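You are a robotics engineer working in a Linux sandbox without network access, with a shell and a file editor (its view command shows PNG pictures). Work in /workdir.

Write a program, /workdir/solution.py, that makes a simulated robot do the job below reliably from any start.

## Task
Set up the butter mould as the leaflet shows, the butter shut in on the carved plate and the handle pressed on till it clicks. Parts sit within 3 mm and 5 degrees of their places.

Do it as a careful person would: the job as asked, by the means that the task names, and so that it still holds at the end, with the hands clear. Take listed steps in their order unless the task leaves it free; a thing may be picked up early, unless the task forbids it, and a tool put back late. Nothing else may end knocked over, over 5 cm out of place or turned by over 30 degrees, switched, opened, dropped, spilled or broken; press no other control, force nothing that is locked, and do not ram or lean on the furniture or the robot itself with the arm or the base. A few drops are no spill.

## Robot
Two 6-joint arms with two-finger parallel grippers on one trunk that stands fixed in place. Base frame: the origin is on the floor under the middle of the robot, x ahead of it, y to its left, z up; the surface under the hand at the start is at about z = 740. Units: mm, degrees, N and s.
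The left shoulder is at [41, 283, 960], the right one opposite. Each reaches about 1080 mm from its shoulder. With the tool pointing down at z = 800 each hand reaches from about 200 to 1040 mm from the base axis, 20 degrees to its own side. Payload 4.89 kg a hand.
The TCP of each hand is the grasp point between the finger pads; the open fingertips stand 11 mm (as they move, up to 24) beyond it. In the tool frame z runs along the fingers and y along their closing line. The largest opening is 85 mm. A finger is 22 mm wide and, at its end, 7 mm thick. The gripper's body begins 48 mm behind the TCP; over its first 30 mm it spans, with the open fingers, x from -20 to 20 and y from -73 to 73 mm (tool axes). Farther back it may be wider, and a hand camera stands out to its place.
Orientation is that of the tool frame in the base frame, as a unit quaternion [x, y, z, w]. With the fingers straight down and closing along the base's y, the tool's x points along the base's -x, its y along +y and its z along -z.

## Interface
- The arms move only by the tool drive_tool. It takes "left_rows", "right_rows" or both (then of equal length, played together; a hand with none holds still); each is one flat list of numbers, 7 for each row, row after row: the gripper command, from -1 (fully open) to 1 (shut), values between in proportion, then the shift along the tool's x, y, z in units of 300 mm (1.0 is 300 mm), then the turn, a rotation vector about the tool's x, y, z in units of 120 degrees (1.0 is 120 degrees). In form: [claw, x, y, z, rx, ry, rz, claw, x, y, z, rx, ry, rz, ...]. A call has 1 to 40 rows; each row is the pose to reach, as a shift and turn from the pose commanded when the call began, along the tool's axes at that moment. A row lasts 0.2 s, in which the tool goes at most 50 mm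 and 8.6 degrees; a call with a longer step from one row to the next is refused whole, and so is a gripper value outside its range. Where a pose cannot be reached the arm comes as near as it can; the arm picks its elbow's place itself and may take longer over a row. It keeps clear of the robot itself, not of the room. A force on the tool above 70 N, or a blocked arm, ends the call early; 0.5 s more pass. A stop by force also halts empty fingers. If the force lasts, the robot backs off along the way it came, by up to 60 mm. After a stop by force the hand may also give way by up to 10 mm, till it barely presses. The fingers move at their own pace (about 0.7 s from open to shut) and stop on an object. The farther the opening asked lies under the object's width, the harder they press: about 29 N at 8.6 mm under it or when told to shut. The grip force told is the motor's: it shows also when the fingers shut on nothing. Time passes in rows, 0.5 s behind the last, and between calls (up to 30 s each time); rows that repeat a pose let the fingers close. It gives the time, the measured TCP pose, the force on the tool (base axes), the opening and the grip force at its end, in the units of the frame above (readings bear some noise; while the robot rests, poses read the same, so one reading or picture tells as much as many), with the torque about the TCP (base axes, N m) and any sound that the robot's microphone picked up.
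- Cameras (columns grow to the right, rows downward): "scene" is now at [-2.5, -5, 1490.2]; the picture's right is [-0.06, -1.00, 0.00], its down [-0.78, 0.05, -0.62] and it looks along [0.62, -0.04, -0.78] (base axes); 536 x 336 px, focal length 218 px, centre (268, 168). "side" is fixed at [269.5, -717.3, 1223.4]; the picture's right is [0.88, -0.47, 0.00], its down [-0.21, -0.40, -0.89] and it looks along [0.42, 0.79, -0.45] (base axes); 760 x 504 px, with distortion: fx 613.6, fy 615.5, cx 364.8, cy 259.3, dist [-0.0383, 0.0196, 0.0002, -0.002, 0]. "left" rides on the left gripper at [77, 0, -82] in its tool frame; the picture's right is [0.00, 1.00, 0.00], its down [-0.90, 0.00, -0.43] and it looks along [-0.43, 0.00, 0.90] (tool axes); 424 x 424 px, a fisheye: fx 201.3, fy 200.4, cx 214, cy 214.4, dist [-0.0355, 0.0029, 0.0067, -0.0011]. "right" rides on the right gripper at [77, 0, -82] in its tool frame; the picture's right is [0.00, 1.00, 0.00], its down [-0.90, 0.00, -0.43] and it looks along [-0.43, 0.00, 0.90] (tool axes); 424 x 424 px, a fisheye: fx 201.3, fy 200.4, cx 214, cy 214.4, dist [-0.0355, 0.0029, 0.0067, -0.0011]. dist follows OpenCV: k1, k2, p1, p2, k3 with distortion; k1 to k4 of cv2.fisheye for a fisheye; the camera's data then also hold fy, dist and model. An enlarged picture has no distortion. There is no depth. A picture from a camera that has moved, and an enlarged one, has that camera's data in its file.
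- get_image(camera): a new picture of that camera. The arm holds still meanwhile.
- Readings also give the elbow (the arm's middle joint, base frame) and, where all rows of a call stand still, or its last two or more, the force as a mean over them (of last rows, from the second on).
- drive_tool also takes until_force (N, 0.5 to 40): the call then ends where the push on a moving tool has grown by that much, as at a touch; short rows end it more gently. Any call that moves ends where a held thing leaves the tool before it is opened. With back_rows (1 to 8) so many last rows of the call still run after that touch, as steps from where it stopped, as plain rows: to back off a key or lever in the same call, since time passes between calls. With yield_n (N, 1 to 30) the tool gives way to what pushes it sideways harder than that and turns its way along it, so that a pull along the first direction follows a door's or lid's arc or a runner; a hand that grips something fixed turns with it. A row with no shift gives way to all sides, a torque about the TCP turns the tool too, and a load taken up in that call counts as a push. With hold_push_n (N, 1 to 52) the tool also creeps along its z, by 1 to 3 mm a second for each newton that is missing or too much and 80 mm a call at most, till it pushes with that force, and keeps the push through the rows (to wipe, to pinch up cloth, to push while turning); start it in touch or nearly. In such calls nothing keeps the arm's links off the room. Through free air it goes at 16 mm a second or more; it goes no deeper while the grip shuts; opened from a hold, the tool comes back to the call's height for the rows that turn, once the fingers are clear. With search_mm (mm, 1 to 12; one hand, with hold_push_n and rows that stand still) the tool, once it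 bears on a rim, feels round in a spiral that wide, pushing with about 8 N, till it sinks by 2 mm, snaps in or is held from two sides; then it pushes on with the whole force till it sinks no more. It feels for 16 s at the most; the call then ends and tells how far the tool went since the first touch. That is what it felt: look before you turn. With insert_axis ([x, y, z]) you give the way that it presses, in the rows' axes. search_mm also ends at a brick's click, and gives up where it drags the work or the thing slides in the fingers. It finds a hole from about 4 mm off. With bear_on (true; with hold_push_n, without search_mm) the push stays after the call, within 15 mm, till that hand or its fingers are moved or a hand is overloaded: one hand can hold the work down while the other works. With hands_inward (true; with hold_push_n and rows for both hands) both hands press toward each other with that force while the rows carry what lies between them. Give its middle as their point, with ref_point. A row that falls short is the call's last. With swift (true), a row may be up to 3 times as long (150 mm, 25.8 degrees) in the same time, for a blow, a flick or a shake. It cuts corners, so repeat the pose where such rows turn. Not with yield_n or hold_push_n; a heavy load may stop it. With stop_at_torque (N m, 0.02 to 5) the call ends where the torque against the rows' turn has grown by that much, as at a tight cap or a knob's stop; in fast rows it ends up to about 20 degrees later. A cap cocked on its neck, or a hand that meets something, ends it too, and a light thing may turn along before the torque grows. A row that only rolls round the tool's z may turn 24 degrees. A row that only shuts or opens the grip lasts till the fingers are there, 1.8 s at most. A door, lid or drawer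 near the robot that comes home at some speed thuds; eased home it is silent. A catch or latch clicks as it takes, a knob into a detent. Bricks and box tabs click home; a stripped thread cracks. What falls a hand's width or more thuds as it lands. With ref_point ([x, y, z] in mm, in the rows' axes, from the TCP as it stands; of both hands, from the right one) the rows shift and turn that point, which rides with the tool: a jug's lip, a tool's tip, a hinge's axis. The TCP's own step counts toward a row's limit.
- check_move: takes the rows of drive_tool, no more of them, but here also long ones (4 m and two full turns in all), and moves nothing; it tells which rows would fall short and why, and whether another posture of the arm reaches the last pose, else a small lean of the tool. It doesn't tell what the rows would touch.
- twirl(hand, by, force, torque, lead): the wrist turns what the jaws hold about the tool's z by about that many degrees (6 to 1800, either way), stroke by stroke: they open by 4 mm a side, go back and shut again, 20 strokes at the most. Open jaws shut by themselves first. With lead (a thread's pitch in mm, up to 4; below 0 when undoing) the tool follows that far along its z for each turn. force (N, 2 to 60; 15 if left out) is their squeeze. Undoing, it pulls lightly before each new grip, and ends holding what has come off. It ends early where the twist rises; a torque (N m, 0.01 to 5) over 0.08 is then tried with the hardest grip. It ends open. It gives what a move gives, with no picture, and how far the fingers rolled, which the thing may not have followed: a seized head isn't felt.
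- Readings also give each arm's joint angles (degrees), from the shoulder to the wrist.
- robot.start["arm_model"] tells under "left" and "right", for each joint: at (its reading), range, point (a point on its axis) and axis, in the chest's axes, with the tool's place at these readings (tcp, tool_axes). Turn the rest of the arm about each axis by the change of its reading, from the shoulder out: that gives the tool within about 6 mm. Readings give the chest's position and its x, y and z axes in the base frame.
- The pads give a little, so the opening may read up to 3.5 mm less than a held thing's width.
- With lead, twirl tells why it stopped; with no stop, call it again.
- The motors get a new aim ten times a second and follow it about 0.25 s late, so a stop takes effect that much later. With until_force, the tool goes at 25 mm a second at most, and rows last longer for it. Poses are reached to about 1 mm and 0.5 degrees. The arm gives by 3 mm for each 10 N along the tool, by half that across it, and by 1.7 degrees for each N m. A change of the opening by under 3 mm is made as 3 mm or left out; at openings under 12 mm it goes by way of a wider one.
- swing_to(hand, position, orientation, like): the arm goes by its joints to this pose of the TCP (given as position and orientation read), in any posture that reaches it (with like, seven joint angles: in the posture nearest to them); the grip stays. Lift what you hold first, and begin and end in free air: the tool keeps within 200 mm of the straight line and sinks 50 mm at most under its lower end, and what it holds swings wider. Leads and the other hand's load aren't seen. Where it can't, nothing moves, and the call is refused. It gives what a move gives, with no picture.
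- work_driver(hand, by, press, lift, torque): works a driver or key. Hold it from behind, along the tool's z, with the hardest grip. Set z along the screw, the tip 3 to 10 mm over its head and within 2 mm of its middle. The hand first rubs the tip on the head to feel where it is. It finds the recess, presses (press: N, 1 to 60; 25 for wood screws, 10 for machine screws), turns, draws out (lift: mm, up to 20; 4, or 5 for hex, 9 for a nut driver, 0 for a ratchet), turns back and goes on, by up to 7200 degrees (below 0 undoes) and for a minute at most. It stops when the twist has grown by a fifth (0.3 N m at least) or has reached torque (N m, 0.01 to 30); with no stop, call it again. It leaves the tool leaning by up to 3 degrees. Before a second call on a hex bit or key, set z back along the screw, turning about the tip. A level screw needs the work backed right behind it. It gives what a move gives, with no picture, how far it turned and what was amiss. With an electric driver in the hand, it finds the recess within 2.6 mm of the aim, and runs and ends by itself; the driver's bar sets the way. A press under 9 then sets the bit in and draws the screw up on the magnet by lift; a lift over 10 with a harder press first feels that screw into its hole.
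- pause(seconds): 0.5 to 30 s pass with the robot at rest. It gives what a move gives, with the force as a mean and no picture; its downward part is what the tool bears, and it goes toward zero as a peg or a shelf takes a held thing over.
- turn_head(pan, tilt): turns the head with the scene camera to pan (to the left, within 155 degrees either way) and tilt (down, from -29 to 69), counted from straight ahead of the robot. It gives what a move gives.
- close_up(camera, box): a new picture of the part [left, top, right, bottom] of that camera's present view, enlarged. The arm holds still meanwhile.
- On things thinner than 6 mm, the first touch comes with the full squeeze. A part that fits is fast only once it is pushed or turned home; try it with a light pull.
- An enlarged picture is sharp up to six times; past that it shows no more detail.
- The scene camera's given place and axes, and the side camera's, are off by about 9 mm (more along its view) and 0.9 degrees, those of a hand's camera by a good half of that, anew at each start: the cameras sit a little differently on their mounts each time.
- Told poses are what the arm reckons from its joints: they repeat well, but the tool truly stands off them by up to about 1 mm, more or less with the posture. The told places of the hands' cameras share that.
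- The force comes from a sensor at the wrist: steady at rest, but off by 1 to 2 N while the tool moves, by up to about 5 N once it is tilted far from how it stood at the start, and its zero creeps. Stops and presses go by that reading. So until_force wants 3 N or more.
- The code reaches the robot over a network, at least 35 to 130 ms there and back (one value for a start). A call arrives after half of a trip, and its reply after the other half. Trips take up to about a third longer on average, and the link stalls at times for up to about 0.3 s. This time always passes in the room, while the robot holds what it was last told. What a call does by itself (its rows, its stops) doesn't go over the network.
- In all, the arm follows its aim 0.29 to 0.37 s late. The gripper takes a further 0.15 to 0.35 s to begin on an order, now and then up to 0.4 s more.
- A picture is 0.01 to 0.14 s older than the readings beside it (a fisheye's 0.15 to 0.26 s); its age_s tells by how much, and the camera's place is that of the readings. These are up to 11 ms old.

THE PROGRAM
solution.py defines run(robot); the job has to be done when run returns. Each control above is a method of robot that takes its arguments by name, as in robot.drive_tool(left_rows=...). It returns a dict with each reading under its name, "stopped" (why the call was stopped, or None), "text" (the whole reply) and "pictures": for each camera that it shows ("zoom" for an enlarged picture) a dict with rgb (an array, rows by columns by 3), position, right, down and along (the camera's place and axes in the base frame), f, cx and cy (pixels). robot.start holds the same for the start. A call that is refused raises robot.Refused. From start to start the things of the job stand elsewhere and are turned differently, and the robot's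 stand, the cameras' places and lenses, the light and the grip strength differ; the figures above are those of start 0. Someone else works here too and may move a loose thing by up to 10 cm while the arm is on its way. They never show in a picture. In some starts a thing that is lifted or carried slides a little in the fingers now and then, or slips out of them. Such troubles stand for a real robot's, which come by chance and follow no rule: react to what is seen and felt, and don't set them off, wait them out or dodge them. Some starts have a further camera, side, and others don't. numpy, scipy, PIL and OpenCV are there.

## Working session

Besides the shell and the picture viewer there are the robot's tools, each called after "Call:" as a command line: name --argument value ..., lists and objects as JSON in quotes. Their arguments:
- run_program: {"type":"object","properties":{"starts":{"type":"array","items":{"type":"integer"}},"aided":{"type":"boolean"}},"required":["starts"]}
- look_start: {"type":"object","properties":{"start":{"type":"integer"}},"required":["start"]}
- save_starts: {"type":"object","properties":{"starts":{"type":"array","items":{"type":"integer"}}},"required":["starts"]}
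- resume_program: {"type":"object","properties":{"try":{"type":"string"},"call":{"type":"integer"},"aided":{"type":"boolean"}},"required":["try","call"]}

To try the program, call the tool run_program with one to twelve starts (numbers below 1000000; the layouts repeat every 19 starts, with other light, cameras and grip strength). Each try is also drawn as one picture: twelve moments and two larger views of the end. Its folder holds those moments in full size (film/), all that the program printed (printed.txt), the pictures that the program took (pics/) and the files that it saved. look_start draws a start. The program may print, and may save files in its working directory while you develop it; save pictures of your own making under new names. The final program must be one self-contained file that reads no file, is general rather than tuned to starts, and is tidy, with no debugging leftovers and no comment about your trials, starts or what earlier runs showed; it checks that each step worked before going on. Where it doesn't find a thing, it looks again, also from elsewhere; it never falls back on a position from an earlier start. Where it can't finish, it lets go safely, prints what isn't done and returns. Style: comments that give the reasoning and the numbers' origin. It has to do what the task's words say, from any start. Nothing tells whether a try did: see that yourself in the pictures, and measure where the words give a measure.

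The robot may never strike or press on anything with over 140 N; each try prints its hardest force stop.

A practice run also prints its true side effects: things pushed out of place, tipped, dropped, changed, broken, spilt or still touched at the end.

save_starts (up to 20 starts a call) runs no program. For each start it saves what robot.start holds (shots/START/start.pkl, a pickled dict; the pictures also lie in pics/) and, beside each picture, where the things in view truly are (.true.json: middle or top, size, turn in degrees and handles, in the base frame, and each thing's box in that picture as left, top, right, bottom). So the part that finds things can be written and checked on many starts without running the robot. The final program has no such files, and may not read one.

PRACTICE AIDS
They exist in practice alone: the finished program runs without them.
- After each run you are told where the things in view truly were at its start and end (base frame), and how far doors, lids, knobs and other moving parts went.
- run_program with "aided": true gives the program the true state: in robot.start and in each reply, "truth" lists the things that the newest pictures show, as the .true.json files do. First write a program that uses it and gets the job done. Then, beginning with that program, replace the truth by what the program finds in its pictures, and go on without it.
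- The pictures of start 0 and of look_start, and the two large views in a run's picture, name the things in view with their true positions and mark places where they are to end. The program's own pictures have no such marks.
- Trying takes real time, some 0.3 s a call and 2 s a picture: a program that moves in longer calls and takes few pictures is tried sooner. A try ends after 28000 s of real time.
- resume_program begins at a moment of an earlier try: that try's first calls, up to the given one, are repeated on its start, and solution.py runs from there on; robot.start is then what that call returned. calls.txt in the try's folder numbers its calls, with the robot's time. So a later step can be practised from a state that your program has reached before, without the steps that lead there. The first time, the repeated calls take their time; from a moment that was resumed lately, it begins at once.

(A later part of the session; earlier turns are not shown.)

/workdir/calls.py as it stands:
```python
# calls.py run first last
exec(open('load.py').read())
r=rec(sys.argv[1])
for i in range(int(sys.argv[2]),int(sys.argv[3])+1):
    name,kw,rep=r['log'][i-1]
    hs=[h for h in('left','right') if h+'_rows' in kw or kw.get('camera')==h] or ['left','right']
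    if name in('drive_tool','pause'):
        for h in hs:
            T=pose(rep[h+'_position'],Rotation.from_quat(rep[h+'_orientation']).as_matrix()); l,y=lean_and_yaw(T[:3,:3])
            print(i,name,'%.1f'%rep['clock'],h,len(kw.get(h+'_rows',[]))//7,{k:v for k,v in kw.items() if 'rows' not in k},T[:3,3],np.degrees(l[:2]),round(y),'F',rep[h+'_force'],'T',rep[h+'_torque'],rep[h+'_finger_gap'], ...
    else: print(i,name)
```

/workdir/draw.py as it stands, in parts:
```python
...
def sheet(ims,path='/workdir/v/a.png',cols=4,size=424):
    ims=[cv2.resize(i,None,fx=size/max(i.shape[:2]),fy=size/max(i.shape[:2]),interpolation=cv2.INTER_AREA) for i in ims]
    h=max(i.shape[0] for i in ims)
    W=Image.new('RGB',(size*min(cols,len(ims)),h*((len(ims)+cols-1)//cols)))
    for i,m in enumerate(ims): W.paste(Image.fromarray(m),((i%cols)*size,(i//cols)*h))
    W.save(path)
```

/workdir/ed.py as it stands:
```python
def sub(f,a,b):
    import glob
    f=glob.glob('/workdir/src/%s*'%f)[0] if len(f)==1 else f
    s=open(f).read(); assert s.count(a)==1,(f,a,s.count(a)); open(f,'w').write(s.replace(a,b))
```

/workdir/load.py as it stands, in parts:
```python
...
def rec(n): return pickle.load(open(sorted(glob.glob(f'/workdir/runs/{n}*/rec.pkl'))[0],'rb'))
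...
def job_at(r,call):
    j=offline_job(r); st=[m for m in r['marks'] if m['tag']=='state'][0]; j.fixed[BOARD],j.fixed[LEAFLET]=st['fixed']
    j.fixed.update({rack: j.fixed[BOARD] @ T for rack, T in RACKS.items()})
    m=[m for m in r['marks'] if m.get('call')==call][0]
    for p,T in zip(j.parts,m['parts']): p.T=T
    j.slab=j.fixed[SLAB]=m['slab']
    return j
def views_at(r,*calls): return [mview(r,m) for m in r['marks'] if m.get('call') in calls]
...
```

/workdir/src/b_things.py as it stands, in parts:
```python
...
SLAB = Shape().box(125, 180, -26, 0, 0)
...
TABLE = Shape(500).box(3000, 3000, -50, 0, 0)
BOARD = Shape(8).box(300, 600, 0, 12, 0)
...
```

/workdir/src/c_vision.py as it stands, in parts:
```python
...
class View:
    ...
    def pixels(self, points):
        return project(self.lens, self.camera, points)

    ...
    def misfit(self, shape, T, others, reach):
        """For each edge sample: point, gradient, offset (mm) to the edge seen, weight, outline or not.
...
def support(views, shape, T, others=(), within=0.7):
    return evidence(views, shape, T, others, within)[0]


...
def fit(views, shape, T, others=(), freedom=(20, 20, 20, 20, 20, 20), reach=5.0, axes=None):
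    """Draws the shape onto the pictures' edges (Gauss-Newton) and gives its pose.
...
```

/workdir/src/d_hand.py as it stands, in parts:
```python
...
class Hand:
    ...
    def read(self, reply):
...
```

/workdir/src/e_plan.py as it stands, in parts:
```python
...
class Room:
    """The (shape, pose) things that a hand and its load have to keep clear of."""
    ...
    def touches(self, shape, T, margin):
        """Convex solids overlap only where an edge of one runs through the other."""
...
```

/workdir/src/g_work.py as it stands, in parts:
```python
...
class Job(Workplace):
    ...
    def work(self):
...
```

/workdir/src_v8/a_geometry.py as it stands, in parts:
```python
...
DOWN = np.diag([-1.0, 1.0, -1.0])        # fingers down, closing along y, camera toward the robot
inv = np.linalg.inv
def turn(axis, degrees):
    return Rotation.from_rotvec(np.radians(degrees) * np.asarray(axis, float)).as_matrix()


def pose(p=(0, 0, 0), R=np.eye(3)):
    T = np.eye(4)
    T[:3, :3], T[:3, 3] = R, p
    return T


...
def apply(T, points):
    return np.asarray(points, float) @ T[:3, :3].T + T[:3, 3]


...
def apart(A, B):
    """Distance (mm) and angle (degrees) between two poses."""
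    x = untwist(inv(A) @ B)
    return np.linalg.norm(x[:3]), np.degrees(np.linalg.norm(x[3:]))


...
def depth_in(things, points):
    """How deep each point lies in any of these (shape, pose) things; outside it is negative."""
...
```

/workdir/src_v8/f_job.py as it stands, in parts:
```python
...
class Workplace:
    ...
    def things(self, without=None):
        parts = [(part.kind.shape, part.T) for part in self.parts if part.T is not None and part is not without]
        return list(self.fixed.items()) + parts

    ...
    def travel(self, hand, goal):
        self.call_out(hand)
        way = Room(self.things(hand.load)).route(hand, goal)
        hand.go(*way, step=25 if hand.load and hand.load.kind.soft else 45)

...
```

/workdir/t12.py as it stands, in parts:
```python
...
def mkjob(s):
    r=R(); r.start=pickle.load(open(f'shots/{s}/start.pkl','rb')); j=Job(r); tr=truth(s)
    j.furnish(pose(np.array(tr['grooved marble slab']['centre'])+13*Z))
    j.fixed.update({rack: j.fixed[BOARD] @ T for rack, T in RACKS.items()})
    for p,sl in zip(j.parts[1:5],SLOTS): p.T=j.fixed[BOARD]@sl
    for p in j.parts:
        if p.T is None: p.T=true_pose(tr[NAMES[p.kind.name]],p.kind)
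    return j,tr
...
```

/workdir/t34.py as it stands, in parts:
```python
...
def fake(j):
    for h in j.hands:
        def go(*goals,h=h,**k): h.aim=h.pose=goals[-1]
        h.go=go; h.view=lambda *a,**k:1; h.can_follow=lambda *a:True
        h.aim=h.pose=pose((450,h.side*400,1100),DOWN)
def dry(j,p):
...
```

```bash
cd /workdir; cat src/c_vision.py
```

```text
# ---------------------------------------------------------------- pictures and model fitting

def camera_axes(picture):
    axes = np.array([picture["right"], picture["down"], picture["along"]]).T
    return Rotation.from_matrix(axes).as_matrix()


def project(lens, camera, points):
    """Pixels of base-frame points, for a plain or a fisheye lens; far outside for those behind it."""
    x, y, z = (points @ axis - camera[:3, 3] @ axis for axis in camera[:3, :3].T)
    if lens.get("model") == "fisheye":
        radius = np.hypot(x, y) + 1e-9
        theta = np.arctan2(radius, z)
        scale = theta * np.polyval(np.r_[lens["dist"][::-1], 1], theta ** 2) / radius
    else:
        scale = 1 / np.maximum(z, 1e-3)
    return np.stack([x * scale * lens["f"] + lens["cx"], y * scale * lens.get("fy", lens["f"]) + lens["cy"]], -1)


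def sample(image, pixels, how=cv2.INTER_LINEAR):
    return cv2.remap(image, pixels.astype(np.float32), None, how, borderMode=cv2.BORDER_REPLICATE)


def blur(image, sigma):
    return cv2.GaussianBlur(image, (0, 0), sigma)


def contrast_image(rgb):
    """Brightness and two colour ratios; shadows leave the ratios alone, so real edges count more."""
    r, g, b = cv2.split(blur(rgb.astype(np.float32), 0.8))
    light = (r + g + b) / 3
    gain = 150 / (light + 30)
    return cv2.merge([light, blur((r - g) * gain, 0.6) * 1.5, blur(((r + g) / 2 - b) * gain, 0.6)])


def edge_field(image, sigma, floor):
    """Edge direction as (cos, sin) of its doubled angle; the length saturates above this contrast."""
    smooth = blur(image, sigma)
    gx, gy = (cv2.Sobel(smooth, -1, dx, 1 - dx, scale=sigma / 8) for dx in (1, 0))
    xx, yy, xy = dot(gx, gx), dot(gy, gy), dot(gx, gy)
    return cv2.merge([xx - yy, 2 * xy]) / (xx + yy + floor ** 2)[..., None]


class View:
    """An undistorted picture, the place of its camera, the hand that was in it, and its white."""

    def __init__(self, picture, camera, hand=(), white=None):
        self.lens, self.camera, self.hand = picture, camera, list(hand)
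        self.rgb = picture["rgb"]
        self.white = np.percentile(self.rgb, 98) if white is None else white
        self.image = contrast_image(self.rgb)
        self.fields, self.tints = {}, {}

    @property
    def eye(self):
        return self.camera[:3, 3]

    def pixels(self, points):
        return project(self.lens, self.camera, points)

    def inside(self, pixels, margin=3):
        (height, width), u, v = self.rgb.shape[:2], pixels[..., 0], pixels[..., 1]
        return (u > margin) & (v > margin) & (u < width - 1 - margin) & (v < height - 1 - margin)

    def scale(self, point):
        """Pixels to the mm at this point."""
        return self.lens["f"] / max(20.0, (point - self.eye) @ self.camera[:3, 2])

    def field(self, sigma):
        sigma = float(np.clip(round(sigma), 1, 6))
        if sigma not in self.fields:
            self.fields[sigma] = edge_field(self.image, sigma, 2.5)
        return self.fields[sigma]

    def tint(self, colour):
        """How well each pixel matches the colour, from 0 to 1."""
        if colour not in self.tints:
            r, g, b = cv2.split(np.log(blur(self.rgb.astype(np.float32), 1.0) / self.white + 0.01))
            miss = sum(((value - np.clip(value, *span)) / slack) ** 2
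                       for value, span, slack in zip((r - g, b - g, g), colour, (0.05, 0.09, 0.25)))
            self.tints[colour] = np.exp(-miss).astype(np.float32)
        return self.tints[colour]

    def only(self, colour):
        """The same view with no edges but those about this colour."""
        view = copy.copy(self)
        view.image, view.fields = cv2.merge([100 * self.tint(colour)] * 3), {}
        return view

    @cached_property
    def rays(self):
        """For each pixel, how far it looks to the right and down."""
        rows, columns = np.indices(self.rgb.shape[:2], np.float32)
        return np.float32([columns - self.lens["cx"], rows - self.lens["cy"]]) / np.float32(self.lens["f"])

    @cached_property
    def unhindered(self):
        """1 for the pixels that look past the hand."""
        rays = cv2.resize(np.dstack([*self.rays, np.ones_like(self.rays[0])]), (50, 50))
        free = ~hidden(self.hand, apply(self.camera, 300 * rays.reshape(-1, 3)), self.eye, 1.0)
        return cv2.resize(free.reshape(50, 50).astype(np.float32), self.rgb.shape[1::-1])

    def shows(self, points, others=()):
        """Which of the points are in the picture and not hidden."""
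        return (self.inside(self.pixels(points)) & ~hidden(others, points, self.eye, -0.5)
                & ~hidden(self.hand, points, self.eye, 1.0))

    def edges(self, shape, T, others=()):
        """The shape's edge samples that show: points, their normals in the picture, which are outline."""
        s = shape.samples
        points = apply(T, s[:, :3])
        along, n1, n2 = (s[:, i:i + 3] @ T[:3, :3].T for i in (3, 6, 9))
        ray = unit(self.eye - points)
        f1, f2 = dot(n1, ray), dot(n2, ray)
        outline = (f1 > 0) != (f2 > 0)
        # A crease beside a face seen at a glancing angle merges with the outline next to it.
        keep = outline | ((np.minimum(f1, f2) > 0.2) & (s[:, 13] == 0))
        # A rounded edge shows where the ray grazes it, or as a crease half way round it.
        graze = unit(np.cross(along, ray))
        out = np.where(outline[:, None], graze * np.sign(dot(graze, n1 + n2))[:, None], unit(n1 + n2))
        points += s[:, 12:13] * (out - n1 - n2)
        keep &= self.inside(self.pixels(points))
        points, along, out, outline = points[keep], along[keep], out[keep], outline[keep]
        keep = self.shows(points, others) & ~hidden([(shape, T)], points + 1.3 * out, self.eye, 0)
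        points = points[keep]
        tangent = unit(self.pixels(points + along[keep]) - self.pixels(points))
        return points, tangent[:, ::-1] * (-1, 1), outline[keep]

    def find_edges(self, pixels, normals, reach):
        """Offset (pixels) and contrast of the best edge within reach across each expected one."""
        step = max(0.5, reach / 24)
        offsets = np.arange(-np.ceil(reach / step) - 2, np.ceil(reach / step) + 2.5) * step
        line = pixels[:, None] + offsets[:, None] * normals[:, None]
        tangent = normals[:, None, ::-1] * (-1, 1)
        profile = sum(sample(self.image, line + k * tangent) for k in (-3, -1.5, 0, 1.5, 3)) / 5
        slope = np.linalg.norm(profile[:, 2:] - profile[:, :-2], axis=2) / (2 * step)
        before, here, after = slope[:, :-2], slope[:, 1:-1], slope[:, 2:]
        offsets = offsets[2:-2]
        merit = np.sqrt(here) * np.exp(-(offsets / reach) ** 2) * ((here >= before) & (here > after))
        best = np.arange(len(pixels)), merit.argmax(1)
        a, b, c = before[best], here[best], after[best]
        vertex = np.clip(0.5 * (a - c) / np.minimum(a - 2 * b + c, -1e-6), -1, 1)
        return offsets[best[1]] + vertex * step, b * (merit[best] > 0)

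    def misfit(self, shape, T, others, reach):
        """For each edge sample: point, gradient, offset (mm) to the edge seen, weight, outline or not.

        The gradient tells how the offset shrinks as the point moves."""
        points, normals, outline = self.edges(shape, T, others)
        if not len(points):
            return points, points, *np.zeros((2, 0)), outline
        pixels, scale = self.pixels(points), self.scale(T[:3, 3])
        offset, contrast = self.find_edges(pixels, normals, max(2.0, reach * scale))
        gradient = np.stack([dot(self.pixels(points + 0.1 * axis) - pixels, normals)
                             for axis in np.eye(3)], 1) / (0.1 * scale)
        # Grain and wood figure give slopes of 1 to 2 levels a pixel, a true edge 3 and far more.
        weight = np.clip((contrast - 1) / 2, 0, 1)
        return points, gradient, offset / scale, weight, outline


def robust(offset, weight, outline, reach):
    """Least-squares weights: creases are less exact than outlines, and far offsets are other edges."""
    return weight * np.where(outline, 1, 0.3) / (1 + (offset / (0.3 * reach)) ** 2) ** 2


def edge_scores(views, shape, T, others, moves, sigma):
    """For each small move (shift and rotation vector in base axes), how well the edges match the blurred pictures'."""
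    total, count = np.zeros(len(moves)), 0.0
    for view in views:
        points, normals, outline = view.edges(shape, T, others)
        if len(points):
            thin = slice(None, None, 1 + len(points) // 120)
            points, (nx, ny), weight = points[thin], normals[thin].T, np.where(outline[thin], 1, 0.4)
            pixels = view.pixels(points + moves[:, None, :3] + np.cross(moves[:, None, 3:], points - T[:3, 3]))
            found = sample(view.field(sigma * view.scale(T[:3, 3])), pixels)
            total += (dot(found, np.c_[nx * nx - ny * ny, 2 * nx * ny]) * view.inside(pixels)) @ weight
            count += weight.sum()
    return total / (count + 5)


def slide(views, shape, T, others, directions, reach, step=2.0):
    """Tries all shifts along two directions; gives the best edge score and its pose."""
    span = np.arange(-reach, reach + 0.1, step)
    shifts = grid(span, span) @ np.array(directions)
    scores = edge_scores(views, shape, T, others, np.c_[shifts, 0 * shifts], 0.4 * step)
    scores -= 0.05 * np.linalg.norm(shifts, axis=1) / reach
    return scores.max(), moved(T, shifts[scores.argmax()])


def home_in(views, shape, T, others):
    """Betters a rough pose: tries moves at random, each round about the best of the round before."""
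    chance, spread = np.random.default_rng(0), np.diag(np.r_[4, 4, 5, np.radians([8, 8, 8])] ** 2)
    for sigma in (2.0, 1.5, 1.2, 1.0, 0.8):
        moves = chance.multivariate_normal(np.zeros(6), spread, 600)
        best = moves[np.argsort(edge_scores(views, shape, T, others, moves, sigma))[-20:]]
        move, spread = best.mean(0), np.cov(best.T) + 0.1 * spread
        T = pose(T[:3, 3] + move[:3], twist(move)[:3, :3] @ T[:3, :3])
    return T


def evidence(views, shape, T, others=(), within=0.7):
    """The share of the outline that lies on picture edges, and a count of all edges for and against."""
    found, outlined, count = 0.0, 0, 0.0
    for view in views:
        _, _, offset, weight, outline = view.misfit(shape, T, others, 2 * within)
        miss = np.abs(offset) / max(within, 1 / view.scale(T[:3, 3]))
        found, outlined = found + weight[outline & (miss < 1)].sum(), outlined + outline.sum()
        count += (1.7 * weight * np.exp(-miss ** 2) - 0.7) @ np.where(outline, 1, 0.5)
    return found / max(outlined, 15), count


def support(views, shape, T, others=(), within=0.7):
    return evidence(views, shape, T, others, within)[0]


def colour_match(views, kind, T, others=()):
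    """How well the colour where the part should show is its own, from 0 to 1."""
    points, values = apply(T, kind.shape.core), []
    for view in views:
        shown = points[view.shows(points, others)]
        if len(shown):
            values += list(sample(view.tint(kind.colour), view.pixels(shown)[None])[0])
    return sum(values) / max(len(values), 5)


def certainty(views, kind, T, others):
    """Up to 1.3; under 0.85 the part is not there. Gloss and shade can spoil the colour, so it counts less."""
    return support(views, kind.shape, T, others) + 0.3 * colour_match(views, kind, T, others)


def fit(views, shape, T, others=(), freedom=(20, 20, 20, 20, 20, 20), reach=5.0, axes=None):
    """Draws the shape onto the pictures' edges (Gauss-Newton) and gives its pose.

    freedom: the expected errors of T along and about its own or the given axes, in mm and degrees."""
    basis = np.kron(np.eye(2), np.eye(3) if axes is None else T[:3, :3].T @ axes)
    stiffness = basis / np.r_[freedom[:3], np.radians(freedom[3:])] ** 2 @ basis.T
    start = T
    for reach in np.geomspace(reach, 1.0, 9):
        H, b = stiffness.copy(), -stiffness @ untwist(inv(start) @ T)
        for view in views:
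            points, gradient, offset, weight, outline = view.misfit(shape, T, others, reach)
            gradient = gradient @ T[:3, :3]
            J = np.c_[gradient, np.cross(into(T, points), gradient)]
            weighted = J.T * robust(offset, weight, outline, reach) / (0.6 * reach) ** 2
            H, b = H + weighted @ J, b + weighted @ offset
        T = T @ twist(np.linalg.solve(H, b))
    return T


def fit_mount(views, slab):
    """Finds how a hand camera sits on its mount, and the level slab's pose, from views of the slab."""
    told, masks = [view.camera for view in views], [view.only(WHITE) for view in views]
    # Expected errors: 5 mm (10 along the view) and 0.6 degrees for the mount; the slab is level.
    stiffness = np.diag(1 / np.r_[5, 5, 10, [0.01] * 3, 30, 30, 30, 1e-5, 1e-5, 0.2] ** 2)
    x = np.zeros(12)
    for reach in np.r_[np.geomspace(45, 1, 18), 1]:
        H, b = stiffness.copy(), -stiffness @ x
        T = slab @ twist(x[6:])
        # From afar the edges of the racks would pass for the slab's, so at first only white counts.
        for view, camera in zip(masks if reach > 5 else views, told):
            view.camera = camera @ twist(x[:6])
            points, gradient, offset, weight, outline = view.misfit(SLAB, T, (), reach)
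            J = []
            for frame, sign in ((view.camera, -1), (T, 1)):
                local = sign * gradient @ frame[:3, :3]
                J += [local, np.cross(into(frame, points), local)]
            J = np.hstack(J)
            weighted = J.T * robust(offset, weight, outline, reach) / (0.6 * reach) ** 2
            H, b = H + weighted @ J, b + weighted @ offset
        x += np.linalg.solve(H, b)
    return twist(x[:6]), slab @ twist(x[6:])


# ---------------------------------------------------------------- searching pictures for a part

STOREY = 38 / 3     # mm; the tops of table, board, racks and slab are about this far above each other
CELLS = 2
CELL = STOREY / CELLS


def buried(things, points):
    """How deep each point lies in any of these things, and not in a groove or slot of theirs."""
    hollows = [(HOLLOWS[shape], T) for shape, T in things if shape in HOLLOWS]
    return np.minimum(depth_in(things, points), -depth_in(hollows, points))


class Lattice:
    """What several views tell of each point of a block of space: edges by their direction, and colour."""

    def __init__(self, views, others, corner, size):
        self.views, self.size, self.known, self.count = [], size, {}, 0
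        # z runs slowest, so that a shift of the whole lattice is a slice of its flat array.
        layer = corner + CELL * grid([0], np.arange(size[1]), np.arange(size[0]))[:, ::-1]
        self.taken = np.ravel([buried(others, layer + z * CELL * Z) > CELL for z in range(size[2])])
        for view in views:
            free, scale = view.unhindered, view.scale(layer.mean(0) + 30 * Z)
            pixels = np.array([view.pixels(layer + z * CELL * Z) for z in range(size[2])], np.float32)
            seen = (sample(free, pixels) > 0.5) & view.inside(pixels)
            # The edges of what is known already would pass for those of the part that is sought.
            fresh = np.ones_like(free)
            for shape, T in others:
                for pixel in view.pixels(view.edges(shape, T, [thing for thing in others if thing[0] is not shape])[0]):
                    cv2.circle(fresh, np.round(pixel).astype(int), round(2.5 * scale), 0, -1)
            self.count += seen.astype(np.float32)
            self.views.append((view, np.where(seen[..., None], pixels + 0.5, -1).astype(np.int16),
                               view.field(scale) * fresh[..., None], 2 * round(0.6 * CELL * scale) + 1))

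    def agreed(self, images, chance):
        """Up to 100 where all views that see a point show a thing there; below 0 where few do."""
        total = sum(cv2.remap(image, pixels, None, cv2.INTER_NEAREST)
                    for image, (_, pixels, _, _) in zip(images, self.views))
        share = total / np.maximum(self.count, 1)
        return (50 * (share ** 2 - chance) * np.minimum(self.count, 2)).astype(np.int16).ravel()

    def colour(self, colour):
        """A part can't be inside another thing, however much the leaflet's drawings look like it."""
        return np.where(self.taken, np.int16(-300), self.agreed([view.tint(colour) for view, *_ in self.views], 0.5))

    def edges(self, directions):
        """For each direction, the edges that run about that way."""
        keys = np.round(2.4 * directions / np.abs(directions).max(1, keepdims=True)).astype(int)
        keys = [max(tuple(a), tuple(b)) for a, b in zip(keys.tolist(), (-keys).tolist())]
        for key in set(keys) - set(self.known):
            images = []
            for view, _, field, spread in self.views:
                x, y, z = np.float32(key @ view.camera[:3, :3])
                u, v = x - view.rays[0] * z, y - view.rays[1] * z
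                match = (field[..., 0] * (v * v - u * u) - field[..., 1] * 2 * u * v) / (u * u + v * v + 1e-6)
                images.append(cv2.dilate(np.maximum(match, 0), np.ones((spread, spread))))
            self.known[key] = self.agreed(images, 0.2)
        return [self.known[key] for key in keys]

    def index(self, points):
        """Where in the flat arrays these offsets from the corner lie."""
        return (np.round(points / CELL).astype(int) @ (1, self.size[0], self.size[0] * self.size[1])).tolist()


@cache
def attitudes(kind, tilt):
    """The ways that a part can be turned up to this tilt, in steps that move its ends by two cells."""
    step = min(15, np.degrees(2 * CELL / np.linalg.norm(kind.shape.points, axis=1).max()))
    angles = [(yaw, -rise, roll) for rise in np.linspace(0, 90, round(90 / step) + 1)
              for roll in ([0] if kind.round else range(0, 360, 15))
              for yaw in np.arange(0, 360 if rise else 180, step / max(np.cos(np.radians(rise)), 0.01))]
    turns = Rotation.from_euler("ZYX", angles, degrees=True).as_matrix()
    if kind.round:
        return np.vstack([turns @ turn(Y, 90), turns @ turn(Y, -90)])
    return turns[turns[:, 2, 2] > np.cos(np.radians(tilt)) - 1e-6]


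def candidates(views, kind, others, foot, radius, levels=1, tilt=180):
    """Rough poses of a part, the likeliest first. Its lowest point is within the radius of the foot,
    on that level or one of the next higher ones."""
    shape, turns = kind.shape, attitudes(kind, tilt)
    half, span = int(np.linalg.norm(shape.points, axis=1).max() / CELL) + 1, 2 * int(radius / CELL) + 1
    width, height = span + 2 * half, int(np.ptp(turns[:, 2] @ shape.hull.T, axis=1).max() / CELL) + 2
    corner = foot - CELL * (width // 2) * (X + Y)
    lattice = Lattice(views, others, corner, (width, width, CELLS * levels + height))
    colour, eye = lattice.colour(kind.colour), unit(np.mean([view.eye for view in views], 0) - foot)
    # Each sample stands for about 7 mm of edge, and the colour counts as much as 140 mm of it.
    samples = shape.samples[np.diff(np.cumsum(shape.lengths) // 7, prepend=0) > 0]
    points, along, n1, n2 = (samples[:, i:i + 3] for i in (0, 3, 6, 9))
    directions, which = np.unique(np.round(along, 3), axis=0, return_inverse=True)
    core, found = shape.core[np.linspace(0, len(shape.core) - 1, 20).astype(int)], []
    for R in turns:
        f1, f2 = n1 @ (eye @ R), n2 @ (eye @ R)
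        shown = (np.maximum(f1, f2) > 0.1) & (np.abs(along @ (eye @ R)) < 0.95)
        shown &= (samples[:, 13] == 0) | (np.minimum(f1, f2) < 0.1)
        middle = np.array([half * CELL, half * CELL, -(shape.hull @ R[2]).min()])
        edges = lattice.edges(directions @ R.T)
        score = np.zeros((levels, span * width), np.int16)
        for channel, at in zip([edges[i] for i in which[shown]] + [colour] * len(core),
                               lattice.index(np.vstack([points[shown], core]) @ R.T + middle)):
            score += channel[at:at + CELLS * levels * width ** 2].reshape(levels, -1)[:, :span * width]
        score = score.reshape(levels, span, width)[..., :span]
        level, y, x = np.unravel_index(score.argmax(), score.shape)
        found.append((score[level, y, x], pose(corner + middle + CELL * np.array([x, y, CELLS * level]), R)))
    taken = []
    for _, T in sorted(found, key=lambda pair: -pair[0]):
        if not any(kind.alike(T, U, 12, 20) for U in taken):
            taken.append(T)
            yield T


def sticks_in(shape, T, others, slack=4.5):
    """Whether the part would run through something."""
    return (np.mean(buried(others, apply(T, shape.core)) > slack / 2) > 0.08
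            or buried(others, apply(T, shape.points)).max() > slack)


def would_rest(shape, T, others, slack=4.5):
    """Whether the part's centre of mass is over what it touches. On the steep leaflet there are only drawings."""
    points, centre = apply(T, shape.points), apply(T, shape.core.mean(0))
    ground = [thing for thing in others if thing[0] is not LEAFLET]
    touching = points[depth_in(ground, points) > -slack, :2].astype(np.float32)
    return len(touching) > 0 and cv2.pointPolygonTest(cv2.convexHull(touching), centre[:2], True) > -slack


def best_views(views, point, count=3):
    """The views that show this point largest."""
    showing = [view for view in views if view.inside(view.pixels(point), 25) and view.shows(point[None])[0]]
    return sorted(showing, key=lambda view: -view.scale(point))[:count]


def locate(views, kind, guesses, others):
    """Fits the part at the first guesses; gives the poses that the pictures bear out, the best first."""
    shape, found, enough = kind.shape, [], 40
    for tried, T in enumerate(T for T in itertools.islice(guesses, 300) if not sticks_in(shape, T, others, 10)):
        near = best_views(views, T[:3, 3])
        T = fit(near, shape, home_in(near, shape, T, others), others, reach=3)
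        (share, count), colour = evidence(near, shape, T, others), colour_match(near, kind, T, others)
        # It may lean on something that has itself been moved, so a want of support only calls for more proof.
        rests = would_rest(shape, T, others)
        if share + 0.3 * colour > (0.75 if rests else 1.05) and colour > 0.3 and not sticks_in(shape, T, others):
            found.append((count * share * colour * (1 if rests else 0.6), T))
            # A part fitted the wrong way up can have 80 % of its outline on edges, but hardly 90.
            enough = min(enough, 4 if share > 0.9 and count > 120 else 24)
        if tried >= enough:
            break
    ranked = [T for _, T in sorted(found, key=lambda pair: -pair[0])]
    return [T for i, T in enumerate(ranked) if all(np.linalg.norm((T - U)[:3, 3]) > 20 for U in ranked[:i])]
```

```bash
cd /workdir; grep -H -A1 "sight_slab" runs/0[23]*/log.txt runs/04[01]*/log.txt | grep -E "sight_slab.*'sup': 0\.[0-6]" | cut -c1-200 | head -40
```

```text
runs/029_start23/log.txt:124   206 sight_slab [0.2 0.3 -0.9 -0.0 0.0 0.0] {'sup': 0.65} cpu 0
runs/029_start23/log.txt:151   265 sight_slab [-0.0 -0.0 -0.4 -0.0 0.0 0.0] {'sup': 0.69} cpu 0
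runs/029_start23/log.txt:165   297 sight_slab [0.6 0.2 -0.1 -0.0 0.0 -0.0] {'sup': 0.64} cpu 0
runs/029_start23/log.txt:205   378 sight_slab [-0.0 0.6 -0.2 0.0 0.0 0.0] {'sup': 0.67} cpu 0
runs/029_start23/log.txt:289   541 sight_slab [0.2 0.3 -0.2 0.0 -0.0 -0.0] {'sup': 0.66} cpu 0
runs/029_start23/log.txt:301   590 sight_slab [-0.2 0.2 0.2 0.0 0.0 -0.0] {'sup': 0.69} cpu 0
runs/029_start23/log.txt:307   616 sight_slab [0.2 0.2 -0.4 0.0 -0.0 0.0] {'sup': 0.67} cpu 0
runs/029_start23/log.txt:361   708 sight_slab [1.0 0.1 -0.4 -0.0 0.0 -0.1] {'sup': 0.69} cpu 0
runs/032_start56/log.txt:292   529 sight_slab [0.1 0.0 0.0 0.0 -0.0 0.2] {'sup': 0.55} cpu 0
runs/033_start23/log.txt: 85   208 sight_slab [0.2 0.3 -0.8 -0.0 0.0 0.1] {'sup': 0.66} cpu 0
runs/033_start23/log.txt:114   271 sight_slab [-0.5 -0.3 -0.3 -0.0 0.0 0.1] {'sup': 0.46} cpu 0
runs/033_start23/log.txt:127   312 sight_slab [-0.4 0.2 -0.9 -0.0 0.0 0.0] {'sup': 0.62} cpu 0
runs/033_start23/log.txt:150   356 sight_slab [-0.2 -0.0 -0.4 -0.0 0.0 0.1] {'sup': 0.69} cpu 0
runs/033_start23/log.txt:161   380 sight_slab [-0.1 -0.2 -0.2 -0.0 -0.0 0.2] {'sup': 0.57} cpu 0
runs/033_start23/log.txt:184   416 sight_slab [-0.5 -0.2 -0.2 -0.0 0.0 0.0] {'sup': 0.47} cpu 0
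runs/033_start23/log.txt:194   448 sight_slab [-0.2 -0.1 -0.4 -0.0 -0.0 0.1] {'sup': 0.67} cpu 0
runs/033_start23/log.txt:226   522 sight_slab [-0.4 -0.2 -0.4 -0.0 0.0 0.1] {'sup': 0.48} cpu 0
runs/033_start23/log.txt:249   570 sight_slab [-0.3 -0.3 -0.4 -0.0 0.0 0.1] {'sup': 0.48} cpu 0
runs/033_start23/log.txt:272   617 sight_slab [-0.2 -0.3 -0.3 -0.0 0.0 0.1] {'sup': 0.59} cpu 0
```

```bash
cd /workdir; cat draw.py; ls runs/033_start23; python3 - <<'EOF'
from load import *
r=rec('033_start23')
ims=[]
for c in (85,114,184,226):
    v=views_at(r,c)[0]; j=job_at(r,c)
    others=[t for t in j.things() if t[0] is not SLAB]
    T=fit(views_at(r,c),SLAB,j.slab,others,freedom=(3,3,.5,.05,.05,1),reach=4)
    pts,g,off,w,outl=v.misfit(SLAB,T,others,1.4)
    im=v.rgb.copy()
    for p,o,ww,ol in zip(v.pixels(pts),off,w,outl):
        if ol: cv2.circle(im,tuple(int(a) for a in p),2,(0,200,0) if abs(o)<.7 and ww>.5 else (255,0,0) if ww>.5 else (0,0,255),-1)
    print(c,support([v],SLAB,T,others),outl.sum(),v.white)
    ims.append(im)
sheet(ims)
EOF
```

```text
import numpy as np, cv2
from PIL import Image
def overlay(view,items,text=''):
    im=np.ascontiguousarray(view.rgb).copy()
    for shape,T,others in items:
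        P,n,o=view.edges(shape,T,others)
        for (u,v),oo in zip(view.pixels(P),o):
            cv2.circle(im,(int(round(u*16)),int(round(v*16))),14,(0,255,0) if oo else (0,160,255),-1,cv2.LINE_AA,4)
    cv2.putText(im,text,(3,14),0,.45,(255,255,255),3); cv2.putText(im,text,(3,14),0,.45,(0,0,0),1)
    return im
def sheet(ims,path='/workdir/v/a.png',cols=4,size=424):
    ims=[cv2.resize(i,None,fx=size/max(i.shape[:2]),fy=size/max(i.shape[:2]),interpolation=cv2.INTER_AREA) for i in ims]
    h=max(i.shape[0] for i in ims)
    W=Image.new('RGB',(size*min(cols,len(ims)),h*((len(ims)+cols-1)//cols)))
    for i,m in enumerate(ims): W.paste(Image.fromarray(m),((i%cols)*size,(i//cols)*h))
    W.save(path)
calls.txt
film
film.png
log.txt
pics
printed.txt
rec.pkl
solution.py
85 1.0 79 [173.  176.5 182.5]
114 0.9186991869918699 123 [173.  176.5 182.5]
184 0.904 125 [173.  176.5 182.5]
226 0.9186991869918699 123 [173.  176.5 182.5]
```

View /workdir/v/a.png

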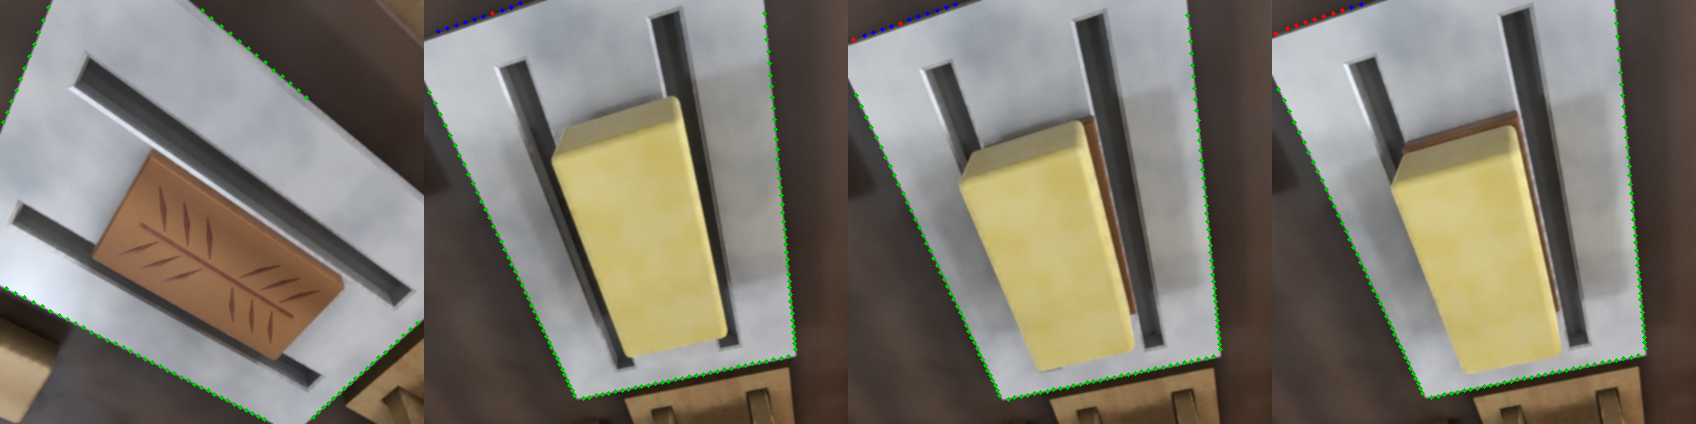

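```bash
cd /workdir; for r in 034 035 036 037 038 039 040 041; do echo -n "$r: "; cat runs/${r}_*/log.txt 2>/dev/null | grep -E "sight_slab" | grep -o "'sup': [0-9.]*" | awk '{print $2}' | sort -n | awk '{a[NR]=$1} END{print NR, a[1],a[2],a[3],a[4],a[5],a[int(NR/10)+1]}'; done; grep -n "SLAB = \|SLAB=" -A6 src/b_things.py | head -40
```

```text
034: 215 0.86 0.9 0.91 0.93 0.94 0.98
035: 112 0.83 0.86 0.86 0.92 0.94 0.96
036: 105 0.74 0.75 0.89 0.93 0.93 0.95
037: 196 0.78 0.8 0.89 0.9 0.91 0.98
038: 212 0.89 0.9 0.91 0.94 0.95 0.98
039: 250 0.73 0.86 0.89 0.9 0.91 0.97
040: 257 0.77 0.83 0.84 0.84 0.85 0.98
041: 218 0.73 0.77 0.8 0.82 0.82 0.98
45:SLAB = Shape().box(125, 180, -26, 0, 0)
46-BOARD_Z, TABLE_Z = -26, -38
47-PLATE = Shape().box(90, 46, -1, 9, 0.8).box(60, 24, -9, -1, 0.8)
48-SIDE = wall(150, 68, 51, True)
49-END = wall(104, 56, 29, False)
50-BUTTER = butter(45)
51-PRESSER = Shape().box(90, 46, -19, 3, 1.5).lathe([(6, 3), (6, 17.5), (4.5, 19)], 20)
--
95:MARBLE_SLAB = Kind("slab", SLAB, WHITE, [Z])
96-CARVED_PLATE = Kind("carved plate", PLATE, CHERRY, [Z, -Z, X, Y],
97-                    [Grip(46), Grip(10, 90, middle=4), Grip(18, 90)], entry=8)
98-LONG_SIDE = Kind("long side", SIDE, BEECH, [Z, -Z, X, Y], [Grip(10), Grip(68, 90)], entry=12)
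99-SHORT_END = Kind("short end", END, CHERRY, [Z, -Z, X, Y], [Grip(10), Grip(56, 90)], entry=56)
100-# The fingers don't fit between the walls, so butter and presser slide the last bit down between them.
101-# Where the butter lies tilted, with an edge in the air, it can also be taken across its diagonal.
```

```bash
cd /workdir; PYTHONPATH=. python3 - <<'EOF'
from ed import sub
sub('f','''        self.slab, self.slab_seen, self.fixed, self.busy = None, True, {}, None
''','''        self.slab, self.fixed, self.busy = None, {}, None
        # Shifted along one pair of its edges, the slab still has up to 60 % of its outline on them.
        self.slab_seen, self.slab_proof = True, 0.65
''')
sub('f','''support(views, SLAB, slab, others) > 0.4
        if not self.slab_seen:''','''support(views, SLAB, slab, others) > self.slab_proof
        if not self.slab_seen:''')
sub('f','''            shift = slab @ inv(self.busy.slab)
            for hand in self.hands:
                hand.slab = shift @ hand.slab
''','''            shift = slab @ inv(self.busy.slab)
            for hand in self.hands:
                hand.slab = shift @ hand.slab
            # If it has stayed where it was, its edges merely show poorly.
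            self.slab_proof = 0.65 if apart(slab, self.slab)[0] > 4 else 0.4
''')
sub('d','''RELEASE = 14        # mm by which the fingers open to let go
''','''RELEASE = 14        # mm by which the fingers open to let go
# High up before its own shoulder, a hand is clear of the table and of the other arm's work.
PARKING = {1: (450, 400, 1100), -1: (450, -400, 1100)}
''')
sub('f','''        """High up before its own shoulder, a hand is clear of the table and of the other arm's work."""
        self.busy = None
        self.travel(hand, pose((450, hand.side * 400, 1100), DOWN))
''','''        self.busy = None
        self.travel(hand, pose(PARKING[hand.side], DOWN))
''')
sub('e','''        """Whether the arm reaches the pose with its wrist (62 mm about each housing) in free air."""
        knuckles = hand.arm.knuckles(T)
        return knuckles is not None and depth_in(self.things, knuckles).max() < -62 - 10
''','''        """Whether the arm reaches the pose with its wrist (62 mm about each housing) in free air,
        and not under the other hand."""
        knuckles = hand.arm.knuckles(T)
        return (knuckles is not None and depth_in(self.things, knuckles).max() < -62 - 10
                and np.linalg.norm((knuckles - PARKING[-hand.side])[:, :2], axis=1).min() > 220)
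''')
EOF
cat t12.py; sed -n 26,34p runs/042_start105/log.txt | cut -c1-250; python3 calls.py 042_start105 120 125 | cut -c1-600
```

```text
# offline planner test on true layouts
exec(open('load.py').read())
class R: pass
def true_pose(t,kind):
    return pose(t['centre'],turn(Z,t['yaw'])@turn(Y,t['tilt'] if kind.round else 0))
def mkjob(s):
    r=R(); r.start=pickle.load(open(f'shots/{s}/start.pkl','rb')); j=Job(r); tr=truth(s)
    j.furnish(pose(np.array(tr['grooved marble slab']['centre'])+13*Z))
    j.fixed.update({rack: j.fixed[BOARD] @ T for rack, T in RACKS.items()})
    for p,sl in zip(j.parts[1:5],SLOTS): p.T=j.fixed[BOARD]@sl
    for p in j.parts:
        if p.T is None: p.T=true_pose(tr[NAMES[p.kind.name]],p.kind)
    return j,tr
def solve(j,p,verbose=True):
    for k in range(5):
        t0=time.time(); pl=j.planner(p); t=next(pl.transfers(j.hands_for(p.T[:3,3])),None)
        if t is None: print('   ',p.kind.name,'NO PLAN',eul(p.T),round(time.time()-t0)); return
        g=next(pl.goals(t.hand,t.to_seat,t.up,t.held,t.width,t.pick)); pl_=g@inv(t.held)
        if verbose or not t.to_seat or angle(t.pick[:3,2],-Z)>10: print('   ',p.kind.name,t.hand.name,'seat' if t.to_seat else 'to %s up %s'%((g-j.slab)[:2,3].round(),t.up),'roll',t.roll,'w',t.width,t.opening,'lean %.0f>%.0f yaw %.0f>%.0f'%(angle(t.pick[:3,2],-Z),angle(pl_[:3,2],-Z),yaw_of(t.pick),yaw_of(pl_)),'held',t.held[:3,3].round(),'%.0fs'%(time.time()-t0))
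        p.T=g
        if t.to_seat: return
if __name__=='__main__':
  for s in map(int,sys.argv[2:]):
    j,tr=mkjob(s); print(s)
    for p in j.parts:
        solve(j,p,sys.argv[1]=='v'); p.T=j.slab@p.seat; p.done=True
117   305 plan right seat=True up=[0. 0. 1.] roll=0 w=46 open=70 lean=0 yaw=1 held=[-9.0 0.0 23.6 180.0 0.0 180.0] cpu 2
123   318 sight_load held [-8.3 0.0 24.2 -179.9 0.2 -179.8] [398.3 369.8 778.5 -0.2 -0.1 0.6] {'col': 0.65, 'sup': 1.0, 'rgb': '0.25 0.37 -0.35 -0.18 -0.92 -0.58'} F -0.5 sq 21.2 cpu 1
123   318 pick_up gap 46.4 21.2 N cpu 1
124   321 insert TROUBLE the right hand could not get to its place {'col': 0.65, 'sup': 1.0, 'rgb': '0.25 0.37 -0.35 -0.18 -0.92 -0.58'}
128   333 recover  cpu 0
129   334 follow_slab TROUBLE the right hand could not get to its place {'col': 0.65, 'sup': 1.0, 'rgb': '0.25 0.37 -0.35 -0.18 -0.92 -0.58'}
131   337 recover  cpu 0
132   338 follow_slab TROUBLE the right hand could not get to its place {'col': 0.65, 'sup': 1.0, 'rgb': '0.25 0.37 -0.35 -0.18 -0.92 -0.58'}
134   340 recover  cpu 0
120 drive_tool 314.4 right 13 {'until_force': 8} [390.2 369.8 773.2] [-0.35  0.23] 1 F [0.3, -0.1, 0.3] T [0.01, 0.03, 0.0] 70.0 0.1 
121 drive_tool 316.0 right 1 {} [390.2 369.8 773.3] [-0.35  0.23] 1 F [0.5, -0.2, 0.5] T [0.0, 0.05, 0.01] 46.4 21.6 
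122 drive_tool 318.0 right 6 {} [390.1 369.8 802.8] [-0.35  0.23] 1 F [0.0, -0.1, -0.5] T [0.0, 0.01, -0.01] 46.4 21.2 
123 close_up
124 drive_tool 320.6 right 20 {} [391.9 367.2 874.7] [-0.01  0.46] 1 F [0.0, 0.0, -0.6] T [0.0, 0.01, -0.01] 46.4 21.2 
125 drive_tool 321.6 right 5 {} [391.9 367.2 874.7] [-0.01  0.46] 1 F [0.4, 0.2, -0.9] T [-0.03, 0.07, -0.01] 46.4 21.3 
```

```bash
cd /workdir; (timeout 560 python3 t12.py q 0 1 2 3 4 5 6 7 8 9 > /tmp/a.txt 2>&1 &  timeout 560 python3 t12.py q 10 11 12 13 14 15 16 17 18 > /tmp/b.txt 2>&1; wait); cat /tmp/a.txt /tmp/b.txt; cat t34.py
```

```text
0
1
    handle left seat roll 0 w 38 62 lean 57>18 yaw 108>0 held [ 0.  0. 16.] 0s
2
3
4
5
    butter right seat roll 0 w 45 69 lean 18>18 yaw -91>-90 held [-18.  -0.  22.] 4s
6
7
8
    handle right to [-200. -230.] up [0. 0. 1.] roll 0 w 38 62 lean 26>54 yaw -110>-90 held [ 9.  0. 22.] 1s
9
10
11
12
13
    presser right seat roll 0 w 46 70 lean 12>12 yaw 71>90 held [-27.  -0.  22.] 7s
    handle right seat roll 0 w 38 62 lean 58>18 yaw -104>0 held [ 0.  0. 16.] 0s
14
    handle right to [-200. -230.] up [-0.97  0.    0.24] roll 0 w 26 36 lean 42>62 yaw -51>-60 held [ 9.  0. 34.] 2s
    handle right seat roll 0 w 38 62 lean 58>18 yaw 120>0 held [ 0.  0. 16.] 0s
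15
16
    carved plate right seat roll 0 w 46 70 lean 12>12 yaw -99>-90 held [18.  0. 30.] 5s
17
18
    handle right to [-200.  100.] up [-0.97  0.    0.24] roll 0 w 26 50 lean 42>62 yaw -1>-90 held [ 9.  0. 28.] 1s
    handle left seat roll 0 w 38 62 lean 58>18 yaw 90>0 held [ 0.  0. 16.] 0s
# offline stress: displaced loose parts; planner + looks + routes.   t34.py seed count
import sys
argv=sys.argv; sys.argv=['x']; src=open('t12.py').read().split("if __name__")[0]; exec(src)
def fake(j):
    for h in j.hands:
        def go(*goals,h=h,**k): h.aim=h.pose=goals[-1]
        h.go=go; h.view=lambda *a,**k:1; h.can_follow=lambda *a:True
        h.aim=h.pose=pose((450,h.side*400,1100),DOWN)
def dry(j,p):
    out=[]
    for k in range(6):
        n=len(j.look(p.T[:3,3],np.linalg.norm(p.kind.shape.points,axis=1).max(),ALL_ROUND if p.kind.soft else BEARINGS))
        if n<2: out.append('ONLY %d VIEWS'%n)
        t=j.plan(p); h=t.hand; h.asked=h.gap=t.opening; p.T=t.pick@t.held
        j.travel(h,backed(t.pick,APPROACH)); h.go(moved(t.pick,LIFT*Z)); h.load,h.held,h.gap,h.asked=p,t.held,t.width,0; p.T=h.aim@h.held
        g=j.carry(h,t.to_seat,t.up); p.T=g; h.load=None; h.asked=h.gap=t.width+RELEASE; h.go(backed(moved(g@inv(t.held),t.to_seat*p.kind.fall*Z),APPROACH))
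        out.append('%s%s r%d l%.0f'%(h.name[0],'S' if t.to_seat else '',t.roll,angle(t.pick[:3,2],-Z)))
        if t.to_seat: return out
    return out+['ENDLESS']
def leaflets():
    d={}
    for s in range(19):
        t=truth(s).get('butter mould leaflet')
        if t: d[s]=t
    return d
def displace(j,p,rng):
    for _ in range(200):
        a=rng.uniform(0,360); d=rng.uniform(30,100); T=moved(p.T,d*turn(Z,a)[:,0]); T=pose(T[:3,3],turn(Z,rng.uniform(-25,25))@T[:3,:3])
        if p.kind is not PRESSER_HANDLE or T[2,2]>0.8: T=pose(T[:3,3],swing(T[:3,2],Z)@T[:3,:3])
        P=apply(T,p.kind.shape.points); B=np.abs(apply(inv(j.fixed[BOARD]),P)[:,:2])-(150,300)
        on=(B.max(1)<0)
        if on.any() and on.mean()<0.8: continue
        T=moved(T,((752 if on.any() else 740)-P[:,2].min())*Z)
        rel=(P-j.slab[:3,3])
        if np.abs(rel[:,1]).max()>320 or rel[:,0].min()<-290 or rel[:,0].max()>330: continue
        if Room([t for t in j.things(p) if t[0] not in(TABLE,BOARD)]).touches(p.kind.shape,T,5): continue
        return T
    return p.T
if __name__=='__main__':
    rng=np.random.default_rng(int(argv[1]))
    for i in range(int(argv[2])):
        s=int(rng.integers(19)) if len(argv)<4 else int(argv[3+i]); j,tr=mkjob(s); fake(j)
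        t=tr.get('butter mould leaflet')
        if t: j.fixed[LEAFLET]=pose((t['centre'][0]-96,t['centre'][1],740),turn(Z,t['yaw']+90))
        for k,p in enumerate(j.parts):
            if k in(0,5,6,7):
                if len(argv)<4: p.T=displace(j,p,rng)
                T=p.T; t0=time.time()
                try: o=dry(j,p)
                except Trouble as e:
                    o=['FAIL',str(e)]
                    for h in j.hands: h.load=None; h.aim=pose((450,h.side*400,1100),DOWN)
                if len(o)>1 or time.time()-t0>15: print(s,p.kind.name,fmt(T),'rel',(T-j.slab)[:2,3].round(),o,'%.0fs'%(time.time()-t0),flush=True)
            p.T=j.slab@p.seat; p.done=True
```

```bash
cd /workdir; cat > t52.py <<'EOF'
# parts near the parking places
import sys
argv=sys.argv; exec(open('t34.py').read().split("if __name__=='__main__'")[0])
rng=np.random.default_rng(int(sys.argv[1]) if len(sys.argv)>1 else 0)
for s in (10,0,6,4):
  for xy in ((398,369),(330,280),(330,-330),(400,-400),(520,380),(300,0),(330,150)):
    j,tr=mkjob(s); fake(j); p=j.parts[0]
    on=(np.abs(apply(inv(j.fixed[BOARD]),np.array([*xy,752.]))[:2])-(150,300)).max()<0
    p.T=pose((*xy,(752 if on else 740)+9),turn(Z,rng.uniform(0,180)))
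    if Room([t for t in j.things(p) if t[0] not in(TABLE,BOARD)]).touches(p.kind.shape,p.T,5): continue
    t0=time.time()
    try: o=dry(j,p)
    except Exception as e: o=['FAIL',str(e)]
    print(s,j.slab[:2,3],xy,o,'%.0fs'%(time.time()-t0),flush=True)
EOF
(timeout 560 python3 t52.py > /tmp/a.txt 2>&1 & timeout 500 python3 t34.py 77 25 > /tmp/b.txt 2>&1; wait); cat /tmp/a.txt /tmp/b.txt
```

```text
10 [585.  50.] (398, 369) ['lS r0 l6'] 5s
10 [585.  50.] (330, 280) ['lS r0 l24'] 14s
10 [585.  50.] (330, -330) ['rS r0 l6'] 2s
10 [585.  50.] (400, -400) ['rS r0 l0'] 1s
10 [585.  50.] (300, 0) ['rS r0 l6'] 1s
10 [585.  50.] (330, 150) ['rS r0 l0'] 2s
0 [585. -50.] (398, 369) ['lS r0 l0'] 1s
0 [585. -50.] (330, 280) ['rS r0 l12'] 4s
0 [585. -50.] (330, -330) ['rS r0 l6'] 2s
0 [585. -50.] (400, -400) ['rS r0 l0'] 1s
0 [585. -50.] (520, 380) ['lS r0 l0'] 1s
0 [585. -50.] (300, 0) ['lS r0 l6'] 2s
0 [585. -50.] (330, 150) ['rS r0 l0'] 1s
6 [685.  50.] (398, 369) ['lS r0 l6'] 1s
6 [685.  50.] (330, 280) ['lS r0 l12'] 4s
6 [685.  50.] (330, -330) ['rS r0 l12'] 4s
6 [685.  50.] (400, -400) ['rS r0 l18'] 6s
6 [685.  50.] (520, 380) ['lS r0 l0'] 1s
6 [685.  50.] (300, 0) ['rS r0 l24'] 9s
6 [685.  50.] (330, 150) ['rS r0 l6'] 2s
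4 [735. 100.] (398, 369) ['lS r0 l6'] 3s
4 [735. 100.] (330, 280) ['rS r0 l18'] 7s
4 [735. 100.] (330, -330) ['rS r0 l18'] 6s
4 [735. 100.] (400, -400) ['rS r0 l0'] 2s
4 [735. 100.] (520, 380) ['lS r0 l0'] 1s
4 [735. 100.] (300, 0) ['rS r0 l6'] 1s
4 [735. 100.] (330, 150) ['rS r0 l0'] 1s
Traceback (most recent call last):
  File "/workdir/t34.py", line 49, in <module>
    try: o=dry(j,p)
           ~~~^^^^^
  File "/workdir/t34.py", line 16, in dry
    g=j.carry(h,t.to_seat,t.up); p.T=g; h.load=None; h.asked=h.gap=t.width+RELEASE; h.go(backed(moved(g@inv(t.held),t.to_seat*p.kind.fall*Z),APPROACH))
  File "<string>", line 116, in carry
  File "<string>", line 87, in alike
TypeError: unsupported operand type(s) for -: 'float' and 'NoneType'
```

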